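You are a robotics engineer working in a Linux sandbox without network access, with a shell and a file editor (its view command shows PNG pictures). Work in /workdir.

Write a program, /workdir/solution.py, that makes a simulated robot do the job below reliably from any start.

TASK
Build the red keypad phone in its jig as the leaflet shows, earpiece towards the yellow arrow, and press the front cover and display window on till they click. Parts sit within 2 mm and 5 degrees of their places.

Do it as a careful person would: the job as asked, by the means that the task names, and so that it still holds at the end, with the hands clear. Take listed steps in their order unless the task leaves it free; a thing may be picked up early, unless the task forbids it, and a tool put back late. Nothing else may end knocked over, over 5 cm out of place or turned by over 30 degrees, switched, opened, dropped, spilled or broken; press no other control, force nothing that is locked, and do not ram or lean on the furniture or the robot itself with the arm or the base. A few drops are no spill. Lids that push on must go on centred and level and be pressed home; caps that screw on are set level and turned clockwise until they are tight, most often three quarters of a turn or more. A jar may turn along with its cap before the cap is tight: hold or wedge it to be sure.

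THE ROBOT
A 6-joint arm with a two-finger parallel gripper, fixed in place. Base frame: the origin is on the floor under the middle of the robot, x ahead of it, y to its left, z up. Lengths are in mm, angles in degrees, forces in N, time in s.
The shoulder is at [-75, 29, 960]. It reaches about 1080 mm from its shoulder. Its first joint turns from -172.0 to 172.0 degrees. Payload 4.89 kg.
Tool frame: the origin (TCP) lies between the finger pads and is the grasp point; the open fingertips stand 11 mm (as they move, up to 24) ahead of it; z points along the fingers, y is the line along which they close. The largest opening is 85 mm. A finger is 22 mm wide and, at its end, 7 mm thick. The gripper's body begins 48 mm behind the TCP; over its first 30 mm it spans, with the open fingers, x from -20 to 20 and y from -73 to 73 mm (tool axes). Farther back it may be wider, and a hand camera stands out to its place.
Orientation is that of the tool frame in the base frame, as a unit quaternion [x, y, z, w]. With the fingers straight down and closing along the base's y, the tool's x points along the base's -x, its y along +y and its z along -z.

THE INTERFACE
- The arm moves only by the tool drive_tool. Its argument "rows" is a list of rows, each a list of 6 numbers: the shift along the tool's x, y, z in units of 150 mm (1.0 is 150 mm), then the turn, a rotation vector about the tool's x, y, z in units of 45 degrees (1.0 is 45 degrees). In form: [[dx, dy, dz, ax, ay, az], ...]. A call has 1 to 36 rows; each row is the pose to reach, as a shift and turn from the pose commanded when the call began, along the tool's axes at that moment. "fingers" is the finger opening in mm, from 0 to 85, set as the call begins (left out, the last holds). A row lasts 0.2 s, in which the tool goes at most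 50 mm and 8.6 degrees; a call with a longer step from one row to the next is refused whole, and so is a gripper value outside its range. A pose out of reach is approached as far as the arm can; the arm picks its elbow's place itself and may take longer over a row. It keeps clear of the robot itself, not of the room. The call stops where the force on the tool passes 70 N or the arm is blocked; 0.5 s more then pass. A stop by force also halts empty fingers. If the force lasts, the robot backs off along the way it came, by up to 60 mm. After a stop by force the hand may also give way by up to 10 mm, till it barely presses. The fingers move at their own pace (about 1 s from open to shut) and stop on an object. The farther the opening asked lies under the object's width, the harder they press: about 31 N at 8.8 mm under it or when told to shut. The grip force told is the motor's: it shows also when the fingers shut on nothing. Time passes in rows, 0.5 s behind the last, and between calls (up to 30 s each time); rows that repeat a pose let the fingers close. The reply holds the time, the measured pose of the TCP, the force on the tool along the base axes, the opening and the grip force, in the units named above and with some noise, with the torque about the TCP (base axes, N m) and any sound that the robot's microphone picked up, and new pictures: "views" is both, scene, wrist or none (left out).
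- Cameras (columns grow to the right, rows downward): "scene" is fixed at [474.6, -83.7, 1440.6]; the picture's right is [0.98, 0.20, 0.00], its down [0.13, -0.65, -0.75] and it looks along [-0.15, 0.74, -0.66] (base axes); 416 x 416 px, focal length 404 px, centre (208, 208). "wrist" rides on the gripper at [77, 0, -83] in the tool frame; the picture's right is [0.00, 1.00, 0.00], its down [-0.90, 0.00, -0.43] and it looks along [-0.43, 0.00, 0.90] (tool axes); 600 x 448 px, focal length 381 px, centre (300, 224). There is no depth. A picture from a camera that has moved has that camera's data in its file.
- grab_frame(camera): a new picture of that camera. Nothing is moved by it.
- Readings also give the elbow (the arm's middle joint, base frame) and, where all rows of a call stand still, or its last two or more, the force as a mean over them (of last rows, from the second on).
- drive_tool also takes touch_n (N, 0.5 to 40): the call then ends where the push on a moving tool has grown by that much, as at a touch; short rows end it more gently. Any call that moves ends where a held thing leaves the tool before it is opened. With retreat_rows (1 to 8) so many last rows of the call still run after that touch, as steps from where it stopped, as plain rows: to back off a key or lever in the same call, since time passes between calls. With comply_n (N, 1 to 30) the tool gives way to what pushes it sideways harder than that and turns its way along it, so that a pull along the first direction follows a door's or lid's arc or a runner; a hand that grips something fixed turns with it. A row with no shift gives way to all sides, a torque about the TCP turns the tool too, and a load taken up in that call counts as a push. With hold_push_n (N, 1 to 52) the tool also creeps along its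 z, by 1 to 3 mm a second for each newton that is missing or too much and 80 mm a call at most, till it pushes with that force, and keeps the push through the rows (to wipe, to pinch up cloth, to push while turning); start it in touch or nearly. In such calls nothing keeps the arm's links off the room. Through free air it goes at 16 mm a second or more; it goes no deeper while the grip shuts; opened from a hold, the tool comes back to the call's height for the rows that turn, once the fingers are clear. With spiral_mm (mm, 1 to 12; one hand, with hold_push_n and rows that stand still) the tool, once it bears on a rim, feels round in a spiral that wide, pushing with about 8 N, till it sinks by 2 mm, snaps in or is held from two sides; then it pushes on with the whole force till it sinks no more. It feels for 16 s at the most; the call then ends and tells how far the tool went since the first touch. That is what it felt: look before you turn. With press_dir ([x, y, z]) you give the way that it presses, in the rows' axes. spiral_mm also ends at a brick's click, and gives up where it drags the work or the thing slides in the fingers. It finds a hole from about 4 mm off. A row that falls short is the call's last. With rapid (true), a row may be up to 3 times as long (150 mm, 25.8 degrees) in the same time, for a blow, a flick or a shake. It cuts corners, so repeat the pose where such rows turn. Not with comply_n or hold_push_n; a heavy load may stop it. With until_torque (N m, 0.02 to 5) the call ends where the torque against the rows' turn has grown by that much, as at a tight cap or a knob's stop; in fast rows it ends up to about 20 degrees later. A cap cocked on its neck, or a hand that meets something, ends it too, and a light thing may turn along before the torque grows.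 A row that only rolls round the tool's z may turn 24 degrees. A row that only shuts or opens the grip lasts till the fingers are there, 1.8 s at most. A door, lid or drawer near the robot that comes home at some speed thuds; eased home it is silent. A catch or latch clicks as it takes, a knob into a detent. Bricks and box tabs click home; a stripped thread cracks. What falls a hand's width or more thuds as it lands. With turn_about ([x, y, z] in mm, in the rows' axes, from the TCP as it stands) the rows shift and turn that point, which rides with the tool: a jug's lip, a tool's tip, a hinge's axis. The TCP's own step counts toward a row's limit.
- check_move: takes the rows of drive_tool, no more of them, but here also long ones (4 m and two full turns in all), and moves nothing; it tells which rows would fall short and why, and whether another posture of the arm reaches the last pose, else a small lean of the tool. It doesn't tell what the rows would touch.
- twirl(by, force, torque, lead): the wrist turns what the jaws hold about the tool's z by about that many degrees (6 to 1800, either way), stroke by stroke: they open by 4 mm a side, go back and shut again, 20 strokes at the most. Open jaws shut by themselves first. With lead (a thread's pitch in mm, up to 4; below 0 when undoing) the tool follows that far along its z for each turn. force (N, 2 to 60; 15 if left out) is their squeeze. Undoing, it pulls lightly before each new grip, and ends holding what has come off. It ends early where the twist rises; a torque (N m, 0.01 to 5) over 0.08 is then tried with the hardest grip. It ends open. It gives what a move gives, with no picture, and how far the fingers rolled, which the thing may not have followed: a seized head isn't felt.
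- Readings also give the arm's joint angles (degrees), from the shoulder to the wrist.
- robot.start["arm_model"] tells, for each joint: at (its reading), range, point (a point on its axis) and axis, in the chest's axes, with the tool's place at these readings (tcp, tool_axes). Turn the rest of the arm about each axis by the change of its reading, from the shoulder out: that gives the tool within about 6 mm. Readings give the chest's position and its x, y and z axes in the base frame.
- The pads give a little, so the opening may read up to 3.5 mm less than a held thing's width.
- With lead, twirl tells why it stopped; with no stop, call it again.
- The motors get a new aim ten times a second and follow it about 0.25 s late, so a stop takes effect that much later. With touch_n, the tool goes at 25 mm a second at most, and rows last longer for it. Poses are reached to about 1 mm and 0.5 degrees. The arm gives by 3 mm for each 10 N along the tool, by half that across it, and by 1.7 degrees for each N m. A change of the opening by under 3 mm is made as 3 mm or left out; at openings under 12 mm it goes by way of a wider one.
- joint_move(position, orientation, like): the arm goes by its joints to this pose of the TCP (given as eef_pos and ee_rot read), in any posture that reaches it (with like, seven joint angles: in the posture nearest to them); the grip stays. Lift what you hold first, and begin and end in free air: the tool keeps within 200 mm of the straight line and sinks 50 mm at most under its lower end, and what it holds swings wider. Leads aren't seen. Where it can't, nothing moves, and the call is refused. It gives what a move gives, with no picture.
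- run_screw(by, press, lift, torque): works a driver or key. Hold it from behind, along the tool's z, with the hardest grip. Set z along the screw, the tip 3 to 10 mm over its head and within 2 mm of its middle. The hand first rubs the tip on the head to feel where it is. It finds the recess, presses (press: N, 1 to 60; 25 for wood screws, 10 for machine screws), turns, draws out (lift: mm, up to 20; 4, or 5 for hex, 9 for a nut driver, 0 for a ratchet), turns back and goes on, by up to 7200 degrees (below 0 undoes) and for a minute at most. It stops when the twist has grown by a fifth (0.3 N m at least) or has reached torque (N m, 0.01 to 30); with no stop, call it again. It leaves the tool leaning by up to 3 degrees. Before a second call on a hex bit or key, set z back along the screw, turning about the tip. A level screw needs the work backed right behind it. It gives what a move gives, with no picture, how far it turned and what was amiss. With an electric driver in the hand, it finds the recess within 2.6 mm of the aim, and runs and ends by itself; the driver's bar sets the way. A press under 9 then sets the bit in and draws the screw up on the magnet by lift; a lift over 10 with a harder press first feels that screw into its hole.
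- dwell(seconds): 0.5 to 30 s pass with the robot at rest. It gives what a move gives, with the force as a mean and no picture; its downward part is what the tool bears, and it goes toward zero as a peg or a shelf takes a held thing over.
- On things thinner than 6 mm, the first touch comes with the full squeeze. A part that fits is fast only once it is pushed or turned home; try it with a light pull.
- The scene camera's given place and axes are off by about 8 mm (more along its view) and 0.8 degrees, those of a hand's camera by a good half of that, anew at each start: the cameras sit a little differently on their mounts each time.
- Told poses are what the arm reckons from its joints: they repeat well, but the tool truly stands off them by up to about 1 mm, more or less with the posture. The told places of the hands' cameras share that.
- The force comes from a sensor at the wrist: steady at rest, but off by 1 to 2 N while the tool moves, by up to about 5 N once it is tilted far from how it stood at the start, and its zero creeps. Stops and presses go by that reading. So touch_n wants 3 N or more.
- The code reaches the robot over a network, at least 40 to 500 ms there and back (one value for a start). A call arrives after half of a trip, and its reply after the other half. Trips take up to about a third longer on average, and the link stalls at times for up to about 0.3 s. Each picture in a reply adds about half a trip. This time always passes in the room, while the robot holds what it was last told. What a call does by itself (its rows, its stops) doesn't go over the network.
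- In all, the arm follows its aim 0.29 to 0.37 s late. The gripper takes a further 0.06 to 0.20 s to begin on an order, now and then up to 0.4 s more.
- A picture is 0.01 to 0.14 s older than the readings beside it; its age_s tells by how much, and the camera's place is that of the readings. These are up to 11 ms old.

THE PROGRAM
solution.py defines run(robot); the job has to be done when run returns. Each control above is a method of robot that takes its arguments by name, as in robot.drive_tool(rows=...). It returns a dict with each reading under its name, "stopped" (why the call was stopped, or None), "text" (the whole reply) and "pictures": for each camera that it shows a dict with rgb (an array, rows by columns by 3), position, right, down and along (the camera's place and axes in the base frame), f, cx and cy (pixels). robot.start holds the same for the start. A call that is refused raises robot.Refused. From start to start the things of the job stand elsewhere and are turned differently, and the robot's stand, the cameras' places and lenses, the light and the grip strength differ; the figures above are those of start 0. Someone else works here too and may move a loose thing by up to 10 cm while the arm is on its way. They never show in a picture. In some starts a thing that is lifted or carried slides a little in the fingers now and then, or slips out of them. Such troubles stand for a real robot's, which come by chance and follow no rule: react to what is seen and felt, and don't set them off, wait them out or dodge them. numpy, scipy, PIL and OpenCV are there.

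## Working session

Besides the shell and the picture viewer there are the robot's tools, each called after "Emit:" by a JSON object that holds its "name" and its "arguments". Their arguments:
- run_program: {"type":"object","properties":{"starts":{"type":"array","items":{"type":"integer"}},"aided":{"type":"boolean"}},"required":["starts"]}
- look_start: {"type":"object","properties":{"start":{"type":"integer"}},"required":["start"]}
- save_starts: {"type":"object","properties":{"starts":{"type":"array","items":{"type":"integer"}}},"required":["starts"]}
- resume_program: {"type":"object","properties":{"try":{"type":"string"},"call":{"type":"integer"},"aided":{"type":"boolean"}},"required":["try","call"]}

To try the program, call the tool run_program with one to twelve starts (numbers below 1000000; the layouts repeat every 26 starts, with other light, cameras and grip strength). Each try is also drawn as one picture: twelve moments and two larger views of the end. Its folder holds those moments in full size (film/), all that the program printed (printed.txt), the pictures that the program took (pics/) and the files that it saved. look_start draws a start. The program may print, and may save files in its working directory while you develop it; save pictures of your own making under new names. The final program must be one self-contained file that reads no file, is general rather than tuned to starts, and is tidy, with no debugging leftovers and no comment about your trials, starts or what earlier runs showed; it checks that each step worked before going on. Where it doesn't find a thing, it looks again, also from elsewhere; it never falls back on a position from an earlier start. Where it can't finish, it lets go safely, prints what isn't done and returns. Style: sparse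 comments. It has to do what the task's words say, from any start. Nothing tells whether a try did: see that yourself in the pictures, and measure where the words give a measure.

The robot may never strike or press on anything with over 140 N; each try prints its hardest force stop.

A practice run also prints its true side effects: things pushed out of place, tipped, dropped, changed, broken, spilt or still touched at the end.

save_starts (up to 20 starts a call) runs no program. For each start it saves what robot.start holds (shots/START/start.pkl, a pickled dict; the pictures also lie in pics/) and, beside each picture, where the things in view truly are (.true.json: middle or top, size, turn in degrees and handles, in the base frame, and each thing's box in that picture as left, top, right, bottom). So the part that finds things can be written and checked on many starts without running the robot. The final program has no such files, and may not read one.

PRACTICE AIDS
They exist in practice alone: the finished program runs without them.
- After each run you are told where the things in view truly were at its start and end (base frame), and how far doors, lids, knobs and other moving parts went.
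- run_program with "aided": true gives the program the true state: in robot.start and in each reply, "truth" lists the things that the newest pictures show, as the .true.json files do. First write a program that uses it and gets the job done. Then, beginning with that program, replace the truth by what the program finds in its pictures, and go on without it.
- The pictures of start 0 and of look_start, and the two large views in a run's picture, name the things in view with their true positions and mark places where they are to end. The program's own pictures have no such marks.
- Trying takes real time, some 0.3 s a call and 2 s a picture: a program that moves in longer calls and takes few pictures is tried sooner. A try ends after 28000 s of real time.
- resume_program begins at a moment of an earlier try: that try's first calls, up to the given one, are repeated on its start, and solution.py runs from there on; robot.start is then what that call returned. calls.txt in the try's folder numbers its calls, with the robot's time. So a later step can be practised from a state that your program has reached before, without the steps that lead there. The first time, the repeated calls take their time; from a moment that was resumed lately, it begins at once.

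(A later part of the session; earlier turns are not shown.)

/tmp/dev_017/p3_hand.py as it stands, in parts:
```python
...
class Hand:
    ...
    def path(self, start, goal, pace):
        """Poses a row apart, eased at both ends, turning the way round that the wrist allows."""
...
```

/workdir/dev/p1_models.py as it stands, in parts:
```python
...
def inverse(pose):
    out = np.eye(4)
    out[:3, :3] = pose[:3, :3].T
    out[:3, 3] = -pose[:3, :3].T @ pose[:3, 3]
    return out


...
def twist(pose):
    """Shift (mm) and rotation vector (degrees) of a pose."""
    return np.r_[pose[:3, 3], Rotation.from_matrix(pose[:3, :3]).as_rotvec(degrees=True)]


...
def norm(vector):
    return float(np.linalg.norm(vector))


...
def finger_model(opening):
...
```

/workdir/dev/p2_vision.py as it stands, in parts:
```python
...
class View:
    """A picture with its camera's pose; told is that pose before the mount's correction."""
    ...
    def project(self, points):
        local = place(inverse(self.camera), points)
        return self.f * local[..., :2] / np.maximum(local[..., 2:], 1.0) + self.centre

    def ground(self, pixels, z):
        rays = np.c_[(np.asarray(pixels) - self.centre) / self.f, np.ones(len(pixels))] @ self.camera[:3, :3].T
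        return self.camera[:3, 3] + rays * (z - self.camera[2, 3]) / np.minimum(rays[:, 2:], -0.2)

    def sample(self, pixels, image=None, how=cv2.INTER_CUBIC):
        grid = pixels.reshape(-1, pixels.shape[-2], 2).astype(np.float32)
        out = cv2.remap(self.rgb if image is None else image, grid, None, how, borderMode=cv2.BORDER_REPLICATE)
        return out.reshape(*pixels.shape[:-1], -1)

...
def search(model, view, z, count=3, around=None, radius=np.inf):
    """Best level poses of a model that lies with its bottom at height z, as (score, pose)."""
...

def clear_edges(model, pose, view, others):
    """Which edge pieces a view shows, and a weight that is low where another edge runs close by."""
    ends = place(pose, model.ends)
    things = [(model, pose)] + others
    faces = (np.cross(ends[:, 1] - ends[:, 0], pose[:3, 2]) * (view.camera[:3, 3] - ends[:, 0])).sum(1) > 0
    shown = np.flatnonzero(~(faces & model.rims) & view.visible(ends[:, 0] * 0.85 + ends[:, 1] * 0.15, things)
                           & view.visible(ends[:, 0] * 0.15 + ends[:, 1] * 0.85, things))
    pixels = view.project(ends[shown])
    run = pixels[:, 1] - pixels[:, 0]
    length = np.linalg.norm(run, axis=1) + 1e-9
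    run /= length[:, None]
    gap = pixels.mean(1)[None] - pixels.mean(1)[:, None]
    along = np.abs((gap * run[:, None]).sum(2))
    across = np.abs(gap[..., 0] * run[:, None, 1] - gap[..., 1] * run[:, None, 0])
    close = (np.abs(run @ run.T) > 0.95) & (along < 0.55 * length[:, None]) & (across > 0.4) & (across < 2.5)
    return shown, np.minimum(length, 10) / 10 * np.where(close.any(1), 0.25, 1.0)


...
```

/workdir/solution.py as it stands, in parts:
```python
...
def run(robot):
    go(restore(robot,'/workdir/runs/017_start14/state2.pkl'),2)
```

```bash
cd /workdir; python - <<'E'
import re
L=open('/workdir/runs/019_start14/printed.txt').read().split('\n')
out=[];grp=[]
for l in L:
    if re.search(r'twin|base|held|  at False|down',l): continue
    m=re.match(r'(c\d+ p\d+)\s+(shape|inspect) \[(.*?)\] (s\S+ c\S+ v\S+) q(\S+) \[(.*)\]',l)
    if m:
        grp.append(m)
        if m[2]=='inspect':
            b=max(range(len(grp)),key=lambda i:float(grp[i][5])-0.002*abs(float(grp[i][3].split('|')[1].split()[0])))
            g=grp[b];out.append('%s I %s best=%s %s | %s [%s]'%(g[1],' '.join(x[5] for x in grp[::-1]),['up','r0','r90','r45'][len(grp)-1-b],g[4],' '.join(g[3].split('|')[1].split()),' '.join(g[6].split())));grp=[]
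        continue
    out.append(re.sub(' +',' ',l)[:130])
print('\n'.join(out[:175]))
E
```

```text
c0 p0 == spoil aerial block
c0 p0 hits [(0.46, [-269.0, -38.0, -0.0]), (0.27, [-276.0, -38.0, -0.0]), (0.27, [-261.0, -38.0, -0.0])]
c4 p2 I 0.48 best=up s0.66 c0.72 v1.00 | 1.33 0.43 136.93 [-268.72 -38.32 0.1]
c6 p3 spot [ -50. -140. -12. 0. 0. 65.] 0.01
c8 p4 before [-0.01 0.27 -0. -0.02 0. 0.05] s0.61 c0.70 v0.93
c12 p5 gripped 25.80 18.40 [ 0.28 0. -0.19 0. -0.04 0.01] s0.56 c0.70 v0.60
c21 p7 I 0.45 best=up s0.64 c0.70 v1.00 | -0.21 -0.18 19.89 [-49.8 -138.86 -11.66]
c23 p8 before [-0.36 0.19 -0. 0.03 0. 0.26] s0.67 c0.70 v0.93
c27 p9 gripped 25.80 18.00 [ 1.39 -0.01 -1.46 -0.04 0.29 0.04] s0.58 c0.70 v0.60
c32 p9 == aerial block
c36 p11 I 0.10 0.24 0.45 0.45 best=r90 s0.66 c0.69 v0.91 | -0.11 -0.27 19.71 [-50.09 -137.94 -11.88]
c38 p12 before [-0.03 0.18 -0. 0.06 -0. -0.14] s0.64 c0.74 v0.82
c42 p13 gripped 25.80 18.90 [-0.53 0. 0.74 0.04 -0.17 -0.06] s0.61 c0.63 v0.53
c51 p15 I 0.20 0.47 0.30 0.48 best=r0 s0.66 c0.70 v0.97 | 1.30 -0.26 16.17 [-51.7 -137.49 -12.79]
c53 p16 before [-0.4 0.04 -0. 0.03 -0.01 0.03] s0.64 c0.79 v0.93
c57 p17 gripped 25.80 18.40 [-0.92 0.01 1.1 0.02 0.05 -0.02] s0.61 c0.57 v0.60
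c66 p19 I 0.14 0.25 0.46 0.46 best=r90 s0.65 c0.71 v0.91 | -0.08 -0.54 16.47 [-55.04 -136.06 -11.7]
c68 p20 before [-0.01 -0.38 -0. 0.06 -0.01 -0.18] s0.60 c0.79 v0.82
c73 p21 gripped 25.80 19.10 [ 0.42 0. 0.2 0.04 -0.09 -0.07] s0.61 c0.65 v0.53
c82 p23 I 0.45 best=up s0.63 c0.71 v1.00 | 0.07 -0.44 16.34 [-56.78 -134.91 -11.91]
c85 p24 before [ 0.11 -0.25 -0. -0. 0.04 0.14] s0.59 c0.70 v1.00
c89 p25 gripped 10.60 19.40 [-0.26 0. 0.11 0. 0.2 -0.04] s0.62 c0.54 v0.76
c102 p30 I 0.42 best=up s0.70 c0.60 v1.00 | 4.04 -0.08 -45.35 [4.24 -50.03 2.02]
c102 p30 CHECK [-0.26 0.73 0.24 4.04 -0.06 -0.11]
c104 p30 FEEL 0.04
c105 p30 == spoil loudspeaker
c105 p30 hits [(0.91, [296.0, -21.0, 0.0]), (0.36, [209.0, -14.0, 0.0]), (0.35, [232.0, -9.0, 0.0]), (0.31, [-267.0, -75.0, -0.0])
c110 p32 I 0.56 best=up s0.75 c0.90 v1.00 | -0.85 -0.31 0.00 [296.87 -21.68 -0.36]
c112 p33 spot [ -50. -140. -12. 0. 0. 65.] 0.01
c115 p34 before [-0.07 -0.4 0. 0.04 0. -0. ] s0.45 c0.70 v1.00
c120 p35 gripped 19.80 18.10 [-0.12 0.02 -0.44 -0.01 0.13 -0. ] s0.38 c0.70 v0.83
c130 p37 I 0.55 best=up s0.73 c0.94 v1.00 | -0.53 0.95 -45.08 [-50.33 -140.35 -12.46]
c133 p38 before [ 0.41 0.42 0. -0.05 0. -0. ] s0.50 c0.70 v1.00
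c137 p39 gripped 19.80 18.00 [-1.04 0.01 2.58 -0. -0. -0.01] s0.50 c0.70 v0.83
c142 p39 == loudspeaker
c147 p41 I 0.07 0.50 0.32 0.49 best=r0 s0.66 c0.98 v1.00 | 0.29 0.05 0.00 [-65.84 -130.85 -12.52]
c150 p42 before [ 0.17 0.24 -0. 0.01 -0. 0. ] s0.69 c0.98 v1.00
c155 p43 gripped 19.80 17.70 [-0.42 0. 0.37 -0. 0.12 -0. ] s0.53 c0.97 v0.83
c165 p45 I 0.09 0.21 0.29 0.18 best=r90 s0.61 c0.48 v0.88 | 5.80 16.67 20.74 [-69.57 -129.46 -12.21]
c167 p46 hits [(0.31, [30.0, -59.0, -12.0]), (0.29, [27.0, -67.0, 0.0]), (0.29, [-30.0, -59.0, -12.0]), (0.28, [-21.0, -69.0, 0.0]
c171 p48 I 0.11 0.21 0.40 0.32 best=r90 s0.53 c0.98 v0.81 | -19.42 -16.90 50.86 [35.41 -51.33 -3.3]
c173 p49 spot [ -0. -165. -12. -0. -0. 50.] 0.02
c175 p50 before [ 0.21 2.04 -0. -0. 0. -0.06] s0.20 c0.69 v0.66
loudspeaker: it is no longer where it was seen
c175 p50 TROUBLE [ 445.30 673.90 786.70 | 16.98 19.28 134.80]
c181 p52 I 0.14 0.25 0.40 0.42 best=r45 s0.56 c0.98 v0.70 | 20.64 -21.98 143.45 [17.89 -73.13 -0.8]
c183 p53 spot [ -0. -165. -12. -0. -0. 50.] 0.02
c185 p54 before [ 0.56 2.69 -0. -0.01 0. 0.31] s0.27 c0.74 v0.75
loudspeaker: it is no longer where it was seen
c185 p54 TROUBLE [ 448.20 678.10 786.80 | -0.01 14.79 135.30]
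c191 p56 I 0.10 0.23 0.39 0.43 best=r45 s0.58 c0.98 v0.75 | 19.35 20.89 126.05 [20.9 -72.53 -1.42]
c193 p57 spot [ -0. -165. -12. -0. -0. 50.] 0.02
c194 p57 resync [ 0.7 0.38 -1.96 0.13 -0.23 -0.15]
c196 p58 before [-0.05 -1.35 -0. 0. -0. -0.23] s0.18 c0.91 v0.78
loudspeaker: it is no longer where it was seen
c196 p58 TROUBLE [ 433.00 682.70 788.00 | 19.12 -21.11 -53.98]
c198 p58 resync [-1.21 -0.13 2.01 0.16 0.15 0.07]
c205 p61 hits [(0.41, [217.0, 5.0, 0.0]), (0.37, [211.0, -16.0, 0.0]), (0.35, [223.0, -13.0, 0.0]), (0.28, [28.0, -68.0, 0.0]), (0
c209 p63 I 0.17 0.34 0.40 0.32 best=r90 s0.55 c0.74 v0.86 | -21.14 17.19 56.99 [214.64 2.01 -8.25]
c211 p64 spot [ -0. -165. -12. -0. -0. 50.] 0.02
c212 p64 resync [ 0.8 -0.78 -4.52 -0.28 -0.01 0.13]
c214 p65 before [ 0.02 2.3 0. 0. 0. -0.15] s0.26 c0.00 v0.50
loudspeaker: it is no longer where it was seen
c214 p65 TROUBLE [ 616.00 596.10 781.30 | -21.63 -17.25 -123.32]
c216 p65 resync [-0.85 1.15 5.54 -0.01 -0.01 -0.04]
c221 p67 I 0.15 0.32 0.42 0.38 best=r90 s0.56 c0.97 v0.86 | -21.38 14.52 60.36 [215.74 -11.12 3.14]
c223 p68 spot [ -0. -165. -12. -0. -0. 50.] 0.02
c225 p69 before [ 1.29 1.15 0. 0.03 0. -1.04] s0.34 c0.82 v0.88
loudspeaker: it is no longer where it was seen
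c225 p69 TROUBLE [ 606.80 584.30 792.50 | -14.60 21.43 156.52]
c231 p71 I 0.14 0.30 0.36 0.32 best=r90 s0.48 c0.96 v0.80 | -29.13 -3.06 68.29 [217.21 -7.75 4.17]
c233 p72 spot [ -0. -165. -12. -0. -0. 50.] 0.02
c236 p73 before [ 3.21 -0.05 -0. 0.01 0. 0.09] s0.31 c0.72 v0.88
loudspeaker: it is no longer where it was seen
c236 p73 TROUBLE [ 628.30 572.20 792.10 | -1.39 10.29 2.89]
c243 p75 I 0.22 0.33 0.42 0.38 best=r90 s0.56 c0.97 v0.80 | -27.27 -13.34 73.54 [232.07 2.45 -7.83]
c245 p76 spot [ -0. -165. -12. -0. -0. 50.] 0.02
c246 p76 resync [-4.12 2.05 -6.41 0.04 -0.28 -0.13]
c248 p77 before [ 2.75 -1.52 0. 0.02 0. -0.87] s0.32 c0.82 v0.88
loudspeaker: it is no longer where it was seen
c248 p77 TROUBLE [ 618.20 572.30 780.80 | 13.63 27.22 156.18]
c250 p77 resync [ 4.89 -2.3 6.76 0.25 0.17 0.14]
c252 p77 resync [ 1.97 0.49 -0.99 0. -0. -0.12]
c258 p80 hits [(0.44, [213.0, -4.0, 0.0]), (0.39, [236.0, 6.0, 0.0]), (0.38, [230.0, 22.0, 0.0]), (0.31, [-19.0, -69.0, 0.0]), (0.
c262 p82 I 0.16 0.32 0.36 0.38 best=r45 s0.51 c0.87 v0.92 | 7.67 1.36 65.09 [231.31 18.67 -7.37]
c264 p83 spot [ -0. -165. -12. -0. -0. 50.] 0.02
c266 p84 before [ 0.21 -0.99 -0. 0.07 0. 0.49] s0.36 c0.74 v0.94
c267 p84 resync [ 0.97 0.95 -5.37 -0.12 -0.14 0.01]
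c268 p84 resync [ 0.87 0.77 -5.28 -0.5 -0.29 -0.12]
c269 p84 resync [ 0.54 1.03 -5.23 -0.38 0.27 -0.01]
loudspeaker: the arm fell short of a pose
c269 p84 TROUBLE [ 643.20 587.20 783.40 | -0.92 -8.01 155.40]
c271 p84 resync [-2.65 -2.28 15.32 1.17 -0.02 0.08]
c276 p86 I 0.22 0.31 0.43 0.42 best=r45 s0.56 c0.91 v0.92 | 12.59 1.48 64.51 [234.77 3. -8.4]
c278 p87 spot [ -0. -165. -12. -0. -0. 50.] 0.02
c280 p88 before [ 0.07 -0.74 -0. 0. 0.01 1.01] s0.44 c0.81 v0.94
c281 p88 resync [ 0.94 1.49 -5.88 -0.71 0.18 -0.1 ]
c282 p88 resync [ 1.15 1.82 -5.63 -0.55 -0.2 -0.19]
c283 p88 resync [ 0.76 1.54 -5.51 -0.81 0.21 -0.22]
loudspeaker: the arm fell short of a pose
c283 p88 TROUBLE [ 641.50 570.90 781.50 | -0.43 -12.83 155.43]
c285 p88 resync [-3.23 -4.97 15.61 -0.8 0.06 -0.09]
c286 p88 resync [ 0.81 -0.88 2.04 0.12 0.08 0.13]
c291 p90 I 0.20 0.34 0.41 0.42 best=r45 s0.55 c0.92 v0.94 | 13.30 1.76 67.15 [229.68 11.14 -7.63]
c293 p91 spot [ -0. -165. -12. -0. -0. 50.] 0.02
c295 p92 before [ 1.83 0.07 0. -0.04 -0. -0.15] s0.41 c0.80 v0.94
c296 p92 resync [ 0.66 0.3 -5.68 -0.26 -0.09 -0.12]
c297 p92 resync [ 0.65 1.26 -5.31 -0.32 0.15 -0.24]
c298 p92 resync [ 0.68 1.45 -5.1 -0.84 0.02 -0.07]
loudspeaker: the arm fell short of a pose
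c298 p92 TROUBLE [ 644.00 582.40 781.90 | -0.96 -13.28 156.65]
c300 p92 resync [-2.18 -2.78 15.87 1.62 0.03 0.32]
c305 p94 I 0.16 0.33 0.42 0.41 best=r45 s0.55 c0.91 v0.89 | 11.37 -18.72 80.30 [224.87 9.74 -8.]
c307 p95 spot [ -0. -165. -12. -0. -0. 50.] 0.02
c308 p95 resync [-0.44 -1.08 -3.15 -0.08 -0.32 0.22]
c309 p95 resync [-0.55 -0.71 -2.84 0.22 -0.14 0.13]
c310 p95 resync [-0.55 -0.69 -2.74 0.24 0. 0.01]
c311 p96 before [ 0.71 -1.5 -0. 0. 0. 0.24] s0.22 c0.93 v0.75
loudspeaker: it is no longer where it was seen
c311 p96 TROUBLE [ 622.40 578.60 780.10 | -16.81 -0.61 -113.26]
c313 p96 resync [ 1.95 2.12 8.16 -0.22 0.54 -0.08]
c320 p99 hits [(0.45, [216.0, -12.0, 0.0]), (0.4, [238.0, -2.0, 0.0]), (0.38, [224.0, 1.0, 0.0]), (0.31, [-19.0, -69.0, 0.0]), (0.
c324 p101 I 0.21 0.30 0.38 0.42 best=r45 s0.55 c0.91 v0.94 | 7.88 -0.69 68.53 [234.27 8.81 -7.1]
c326 p102 spot [ -0. -165. -12. -0. -0. 50.] 0.02
c328 p103 before [-1.87 -2.23 -0. 0.02 -0. -0.09] s0.29 c0.90 v0.88
loudspeaker: it is no longer where it was seen
c328 p103 TROUBLE [ 642.00 574.20 784.70 | 7.98 0.72 -111.46]
c334 p105 I 0.20 0.34 0.40 0.34 best=r90 s0.53 c0.97 v0.86 | -13.26 -0.24 67.69 [224.77 0.16 -11.44]
c336 p106 spot [ 50. -140. -12. -0. -0. 50.] 0.02
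c337 p106 resync [-1.2 0.72 -4.82 -0.43 -0.19 0.01]
c338 p106 resync [-1.44 1.05 -4.56 -0.47 0.18 -0.01]
c339 p106 resync [-1.25 1.2 -4.5 -0.41 -0.19 0.12]
c340 p107 before [-0.35 4.03 -0. -0.03 -0. -1.61] s0.35 c0.88 v0.88
loudspeaker: it is no longer where it was seen
c340 p107 TROUBLE [ 622.10 579.20 784.10 | 0.67 13.45 157.50]
c342 p107 resync [ 4.62 -2.73 14.08 1.19 0.24 -0.27]
c347 p109 I 0.19 0.33 0.41 0.34 best=r90 s0.55 c0.87 v0.86 | -31.70 1.05 67.49 [225.13 2.96 -0.84]
c349 p110 spot [ -0. -165. -12. -0. -0. 50.] 0.02
c351 p111 before [-0.33 0.66 0. 0. -0. -2.5 ] s0.38 c0.68 v0.88
c352 p111 resync [-2.93 0.19 -3.37 0.02 -0.17 0.27]
c353 p111 resync [-2.81 0.37 -3.33 0.15 -0.34 -0. ]
c354 p111 resync [-2.65 0.28 -3.42 -0.23 -0.38 -0.01]
c355 p111 at True high 12.61
loudspeaker: something is in the way of the fingers
c355 p111 TROUBLE [ 615.80 583.00 785.70 | 0.08 31.95 155.34]
c357 p111 resync [ 1.32 -0.82 0.11 0.18 0.92 -0.1 ]
c362 p113 I 0.15 0.33 0.35 0.42 best=r45 s0.56 c0.89 v0.80 | 11.50 -18.92 77.96 [236.1 4.29 -13.52]
c364 p114 spot [ -0. -165. -12. -0. -0. 50.] 0.02
c366 p115 before [ 1.4 -1.76 0. -0.02 0. 0.39] s0.27 c0.88 v0.94
loudspeaker: it is no longer where it was seen
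c366 p115 TROUBLE [ 634.30 563.80 776.90 | 18.76 -11.57 172.26]
c374 p118 hits [(0.46, [210.0, -13.0, 0.0]), (0.38, [223.0, 14.0, 0.0]), (0.38, [232.0, -1.0, 0.0]), (0.31, [-267.0, -75.0, -0.0])
c378 p120 I 0.18 0.31 0.40 0.41 best=r45 s0.55 c0.97 v0.81 | 21.28 4.21 71.76 [223.61 3.7 -6.89]
c380 p121 spot [ -0. -165. -12. -0. -0. 50.] 0.02
c381 p121 resync [ 0.57 -0.05 -2.19 -0.25 -0.25 0.25]
c382 p121 resync [ 0.27 0.05 -2.21 -0.1 -0.03 -0.3 ]
c383 p121 resync [ 0.35 0.54 -2. -0.02 -0.05 -0.17]
c384 p122 before [-0.12 -2.37 -0. 0.02 0.01 0.88] s0.41 c0.79 v0.94
c385 p122 resync [ 4.58 2.63 -6.57 -0.88 0.18 -0.17]
c386 p122 resync [ 1.59 0.65 -6.73 -0.71 -0.08 -0.02]
c387 p122 resync [ 1.31 1.04 -6.55 0.02 -0.07 -0.11]
loudspeaker: the arm fell short of a pose
c387 p122 TROUBLE [ 635.20 580.60 784.10 | -3.88 -21.30 161.18]
c389 p122 resync [-7.16 -3.4 16.39 1.66 -0.02 0.56]
c390 p122 resync [ 2.29 0.4 1.14 0.28 0.19 -0.07]
c395 p124 I 0.18 0.32 0.39 0.35 best=r90 s0.51 c0.90 v0.86 | -7.47 -11.81 77.38 [206.22 -9.18 -8.27]
c397 p125 spot [ 50. -140. -12. -0. -0. 50.] 0.02
c399 p126 before [0.1 0.37 0. 0.01 0. 0.79] s0.21 c0.89 v0.88
loudspeaker: it is no longer where it was seen
c399 p126 TROUBLE [ 601.20 578.50 783.80 | 11.74 7.69 165.78]
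c405 p128 I 0.21 0.35 0.43 0.42 best=r90 s0.57 c0.97 v0.84 | -20.40 -13.94 84.42 [221.44 -2.93 -9.22]
c407 p129 spot [ -0. -165. -12. -0. -0. 50.] 0.02
c408 p129 resync [-3.75 1.74 -6.4 -0.29 -0.24 0.19]
c409 p129 resync [-3.57 1.56 -6.18 0.04 -0.62 0.2 ]
c410 p129 resync [-3.68 1.09 -5.82 -0.22 -0.46 0.03]
```

```bash
cd /workdir; cat > /tmp/v.py <<'E'
import cv2,glob,numpy as np,sys
f=sorted(glob.glob('/workdir/runs/%s/pics/*_wrist.png'%sys.argv[1]))
off=int(sys.argv[2])
ims=[cv2.imread(f[int(i)+off]) for i in sys.argv[3:]]
if len(ims)%2: ims.append(ims[-1]*0)
cv2.imwrite('/tmp/a.png',np.vstack([np.hstack(ims[i:i+2]) for i in range(0,len(ims),2)]))
print(len(f))
E
ls runs/019_start14/pics | head -5; ls runs/019_start14; python /tmp/v.py 019_start14 0 44 45 46 48; grep -n "== spoil shaker" runs/019_start14/printed.txt; python - <<'E'
import re
L=open('/workdir/runs/019_start14/printed.txt').read().split('\n')
out=[];grp=[]
i0=[i for i,l in enumerate(L) if 'spoil shaker' in l][0]
for l in L[i0:]:
    if re.search(r'twin|base|held|  at False|down|resync',l): continue
    m=re.match(r'(c\d+ p\d+)\s+(shape|inspect) \[(.*?)\] (s\S+ c\S+ v\S+) q(\S+) \[(.*)\]',l)
    if m:
        grp.append(m)
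        if m[2]=='inspect':
            b=max(range(len(grp)),key=lambda i:float(grp[i][5])-0.002*abs(float(grp[i][3].split('|')[1].split()[0])))
            g=grp[b];out.append('%s I %s best=%s %s | %s [%s]'%(g[1],' '.join(x[5] for x in grp[::-1]),['up','r0','r90','r45'][len(grp)-1-b],g[4],' '.join(g[3].split('|')[1].split()),' '.join(g[6].split())));grp=[]
        continue
    out.append(re.sub(' +',' ',l)[:130])
print('\n'.join(out[:62]))
E
```

```text
1000_wrist.json
1000_wrist.png
1002_wrist.json
1002_wrist.png
1004_wrist.json
calls.txt
film
film.png
pics
printed.txt
solution.py
270
381:c424 p133 == spoil shaker motor
c424 p133 == spoil shaker motor
c424 p133 hits [(0.45, [312.0, -64.0, 0.0]), (0.32, [-267.0, -72.0, -0.0]), (0.3, [219.0, -4.0, 0.0]), (0.3, [223.0, -10.0, 0.0]),
c428 p135 I 0.50 best=up s0.67 c0.76 v1.00 | -0.67 -1.37 -27.25 [314.9 -67.49 -0.03]
c430 p136 spot [ -0. -165. -12. -0. -0. 50.] 0.02
c432 p137 before [-0.17 0.23 -0. -0.01 0.01 0.2 ] s0.51 c0.70 v0.92
c437 p138 gripped 16.00 17.90 [-0.22 -0. -0.11 -0.01 -0.17 0.02] s0.38 c0.70 v0.50
c446 p140 I 0.41 best=up s0.70 c0.58 v1.00 | 0.86 1.02 94.50 [-0.58 -164.83 -11.95]
c448 p141 before [ 0.13 -0.25 -0. 0.01 0. -0.04] s0.68 c0.70 v0.92
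c452 p142 gripped 16.00 18.00 [-0.99 -0. 1.03 -0.06 -0.1 0.08] s0.55 c0.70 v0.50
c457 p142 == shaker motor
c461 p144 I 0.13 0.33 0.47 0.39 best=r90 s0.62 c0.93 v0.89 | 0.98 -0.72 5.59 [-2.34 -161.38 -12.87]
c463 p145 before [-0.53 0.03 -0. 0.02 0. -0.8 ] s0.62 c0.93 v0.79
c468 p146 gripped 16.00 18.80 [-0.37 0. 1.73 0. -0.11 -0. ] s0.55 c0.76 v0.43
c477 p148 I 0.06 0.46 0.36 0.46 best=r0 s0.61 c0.94 v0.96 | 1.05 0.98 6.37 [-2.17 -160.58 -12.27]
c479 p149 before [-0.24 0.09 -0. 0. -0. 0.17] s0.66 c0.93 v0.92
c485 p150 gripped 16.00 19.30 [-0.62 -0. 0.76 -0.02 0.27 0.03] s0.59 c0.77 v0.50
c494 p152 I 0.11 0.31 0.48 0.48 best=r90 s0.64 c0.93 v0.89 | -0.17 -1.24 6.18 [-5.42 -156.79 -12.47]
c496 p153 before [ 0.05 0.48 -0. -0.01 -0. 0.66] s0.56 c0.92 v0.79
c501 p154 gripped 16.00 19.20 [-1.21 -0. 1.15 -0. -0.01 0. ] s0.51 c0.77 v0.43
c510 p156 I 0.40 best=up s0.70 c0.57 v1.00 | 0.74 0.89 98.83 [-8.8 -155.24 -12.11]
c512 p157 before [ 0.07 -0.04 -0. -0. 0. 0.52] s0.70 c0.76 v1.00
c516 p158 gripped 16.00 18.60 [ 0.09 0.01 0.22 -0. -0.01 0.01] s0.58 c0.64 v0.75
c529 p163 I 0.53 best=up s0.73 c0.72 v1.00 | 0.41 2.86 -44.91 [13.74 28.98 1.78]
c529 p163 CHECK [-0.08 -0.29 -0.02 0.41 2.89 0.25]
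c531 p163 FEEL -0.16
c532 p163 == spoil earpiece
c532 p163 hits [(0.81, [-268.0, -73.0, -0.0]), (0.46, [-265.0, -73.0, -0.0]), (0.46, [206.0, -12.0, 0.0]), (0.45, [203.0, -7.0, 0.
c536 p165 I 0.53 best=up s0.70 c0.89 v1.00 | -5.24 -0.11 -43.39 [-267.73 -72.54 -1.11]
c538 p166 spot [ -0. -165. -12. -0. -0. 50.] 0.02
c541 p167 before [-0.05 -2.76 0. -0.02 0. -0.12] s0.62 c0.70 v0.91
c545 p168 gripped 16.00 18.60 [ 2.24 -0. -0.16 -0. -0.11 0.01] s0.63 c0.70 v0.55
c557 p170 I 0.55 best=up s0.73 c0.94 v1.00 | -1.91 -0.38 5.37 [0.19 -164.3 -13.21]
c560 p171 before [ 0.16 0.15 -0. -0. -0. 0.5 ] s0.58 c0.70 v0.91
c565 p172 gripped 16.00 18.70 [-0.69 -0.01 0.78 -0.07 -0.07 0.1 ] s0.71 c0.70 v0.55
c570 p172 == earpiece
c575 p174 I 0.07 0.44 0.51 0.44 best=r90 s0.68 c0.99 v0.94 | 27.26 0.29 4.92 [-4.78 -159. -12.19]
c577 p175 spot [ 50. -165. -12. 0. 0. 65.] 0.02
c580 p176 before [-0.12 -0.21 0. 0. -0. -0.15] s0.09 c0.10 v0.83
earpiece: it is no longer where it was seen
c580 p176 TROUBLE [ 351.80 615.30 776.30 | -0.51 -27.19 94.53]
c587 p178 I 0.01 0.05 0.05 0.05 best=r90 s0.25 c0.20 v0.92 | 4.33 11.10 132.28 [-0.14 -159.18 -7.39]
c589 p179 hits [(0.51, [33.0, -49.0, 0.0]), (0.5, [33.0, -37.0, -12.0]), (0.47, [32.0, -67.0, 0.0]), (0.46, [32.0, -53.0, -12.0]),
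c593 p181 I 0.14 0.47 0.39 0.45 best=r45 s0.60 c0.99 v0.94 | -12.28 5.09 -41.81 [-1.75 -42.65 14.52]
c595 p182 spot [ -25. -165. -12. -0. -0. 50.] 0.02
c597 p183 before [ 2.51 2.16 0. 0. 0. -0.37] s0.53 c0.99 v0.75
c600 p183 missed 12.90 0.10
earpiece: the fingers missed it
c600 p183 TROUBLE [ 443.80 709.20 790.10 | 5.08 -12.29 -131.32]
c606 p185 I 0.21 0.48 0.52 0.44 best=r90 s0.69 c0.99 v0.75 | 9.86 -0.02 134.88 [-2.47 -8.85 3.86]
c608 p186 spot [ -0. -165. -12. 0. 0. 65.] 0.02
c610 p187 before [-0.8 0.95 -0. -0.02 -0. 0.04] s0.56 c0.00 v0.75
earpiece: it is no longer where it was seen
c610 p187 TROUBLE [ 461.90 734.00 794.80 | -0.10 -9.97 -135.17]
c618 p190 hits [(0.51, [33.0, -48.0, 0.0]), (0.49, [32.0, 44.0, -0.0]), (0.49, [32.0, -67.0, 0.0]), (0.43, [228.0, 17.0, 0.0]), (0
c622 p192 I 0.13 0.44 0.41 0.42 best=r45 s0.56 c1.00 v0.94 | -11.62 -7.64 -49.83 [-0.84 -43.18 15.49]
c624 p193 spot [ -25. -165. -12. -0. -0. 50.] 0.02
c626 p194 before [ 0.16 3.21 -0. -0. -0.01 -0.5 ] s0.31 c0.00 v0.62
earpiece: it is no longer where it was seen
c626 p194 TROUBLE [ 437.30 711.80 805.80 | -11.66 7.74 130.35]
c632 p196 I 0.19 0.47 0.39 0.43 best=r0 s0.62 c0.99 v0.95 | -24.40 19.43 124.80 [-3.98 -42.51 21.78]
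c634 p197 spot [ -25. -165. -12. -0. -0. 50.] 0.02
c637 p198 before [ 1.17 0.83 0. 0. -0.01 0.41] s0.31 c0.00 v0.95
```

View /tmp/a.png

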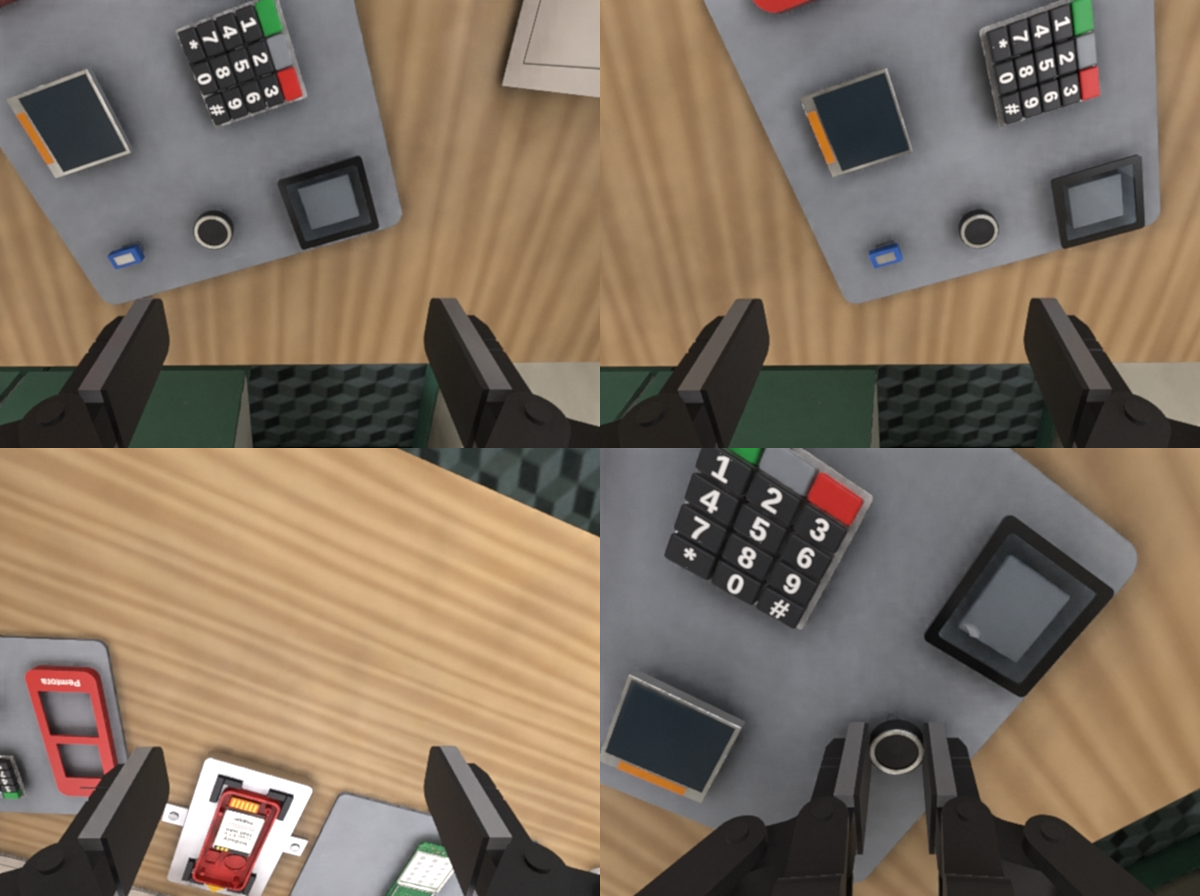

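```bash
cd /workdir; cat > dev/v.py <<'E'
import cv2,glob,numpy as np,sys,os
f=sorted(glob.glob('/workdir/runs/%s/pics/*_wrist.png'%sys.argv[1]),key=lambda s:int(os.path.basename(s).split('_')[0]))
off=int(sys.argv[2])
ims=[cv2.imread(f[int(i)+off]) for i in sys.argv[3:]]
if len(ims)%2: ims.append(ims[-1]*0)
cv2.imwrite('/tmp/a.png',np.vstack([np.hstack(ims[i:i+2]) for i in range(0,len(ims),2)]))
print(len(f))
E
python dev/v.py 019_start14 -1 44 45 173 174 176 179
```

```text
270
```

View /tmp/a.png

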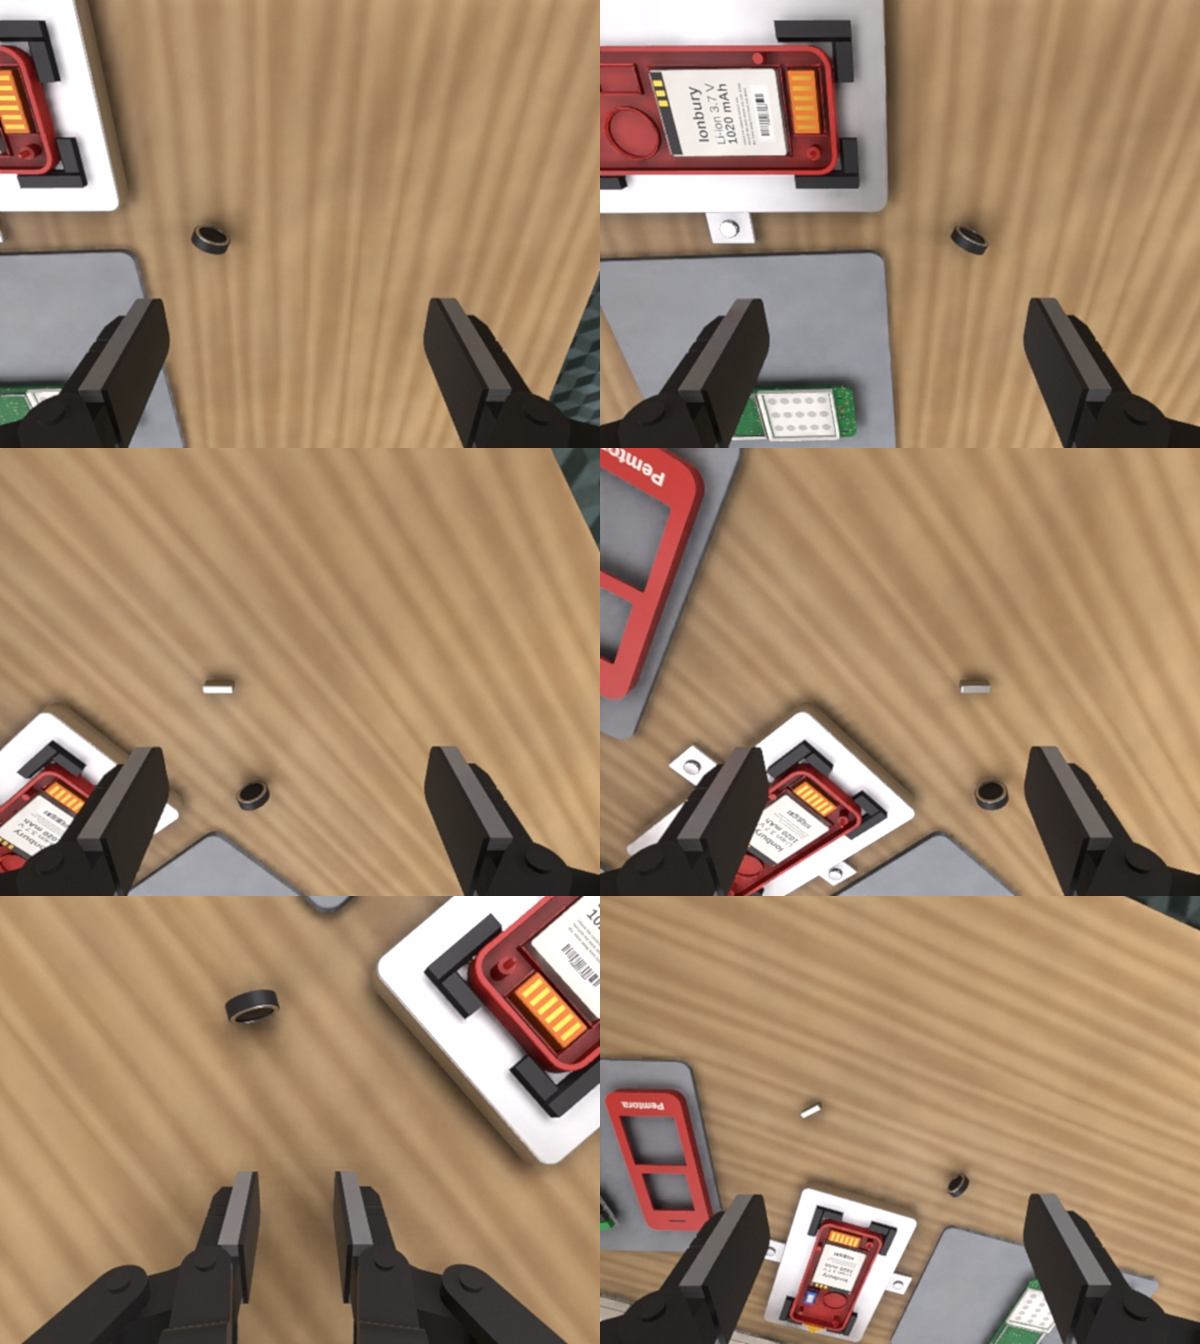

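```bash
cd /workdir
cat >> dev/p2_vision.py <<'E'
E
python - <<'E'
p='/workdir/dev/p2_vision.py';s=open(p).read()
s=s.replace('''def clear_edges(model''','''def change_map(before, after, z):
    """How much each pixel differs from an earlier view from nearly the same pose, over a table at height z."""
    rows, cols = after.rgb.shape[:2]
    points = after.ground(np.dstack(np.meshgrid(np.arange(cols), np.arange(rows))).reshape(-1, 2), z)
    gaps = [np.sqrt(after.rgb + 8) - np.sqrt(old.clip(0) + 8)
            for old in (before.rgb, before.sample(before.project(points).reshape(rows, cols, 2)))]
    gaps = [np.linalg.norm(cv2.GaussianBlur(gap - np.median(gap, (0, 1)), (0, 0), 1.2), axis=2) for gap in gaps]
    return cv2.GaussianBlur(np.minimum(*gaps), (0, 0), 1.5)


def clear_edges(model''')
open(p,'w').write(s)
E
cat > dev/rr.py <<'E'
exec(open('/workdir/dev/rl.py').read())
exec(open('/workdir/dev/p3_hand.py').read());exec(open('/workdir/dev/p4_job.py').read())
def log(*a): print(*a)
class Resumed:
    def __init__(s,name,parent,k):
        s.f=sorted(glob.glob('/workdir/runs/%s/pics/*_wrist.png'%name),key=lambda s:int(os.path.basename(s).split('_')[0]))
        s.st=pickle.load(open('/workdir/runs/%s/state%d.pkl'%(parent,k),'rb'));s.mount=s.st['mount'];s.jig=s.st['jig']
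    def view(s,p,w=85):
        j=json.load(open(s.f[p-1][:-4]+'.json'));j['rgb']=cv2.imread(s.f[p-1])[...,::-1]
        return View(j,s.mount,w)
    def survey(s):
        out=[]
        for d in s.st['survey']:
            v=View.__new__(View);v.__dict__.update(d);v.rgb=v.rgb.astype(np.float32);v.fingers=[finger_model(85)];out.append(v)
        return out
E
cat > /tmp/t.py <<'E'
exec(open('/workdir/dev/rr.py').read())
r=Resumed('019_start14','017_start14',2)
ims=[]
for a,b in ((59,78),(60,79),(117,189)):
    A,B=r.view(a),r.view(b);print(twist(inverse(A.camera)@B.camera))
    c=change_map(A,B,r.jig[2,3]-7);print(c.dtype,np.percentile(c,[50,99,99.9,100]))
    ims.append(np.hstack([B.rgb.astype(np.uint8)[...,::-1],cv2.applyColorMap((c*60).clip(0,255).astype(np.uint8),cv2.COLORMAP_INFERNO)]))
cv2.imwrite('/tmp/a.png',np.vstack(ims))
E
python /tmp/t.py
```

```text
[ 0.07 -1.44 -0.42 -0.36 -0.03 -0.12]
float32 [0.1  0.68 1.14 2.28]
[-0.74 -1.02  0.78 -0.43  0.12 -0.35]
float32 [0.04 4.26 6.02 7.78]
[-0.34 -0.11  0.29 -0.15  0.24 -0.04]
float32 [0.09 2.34 4.32 9.55]
```

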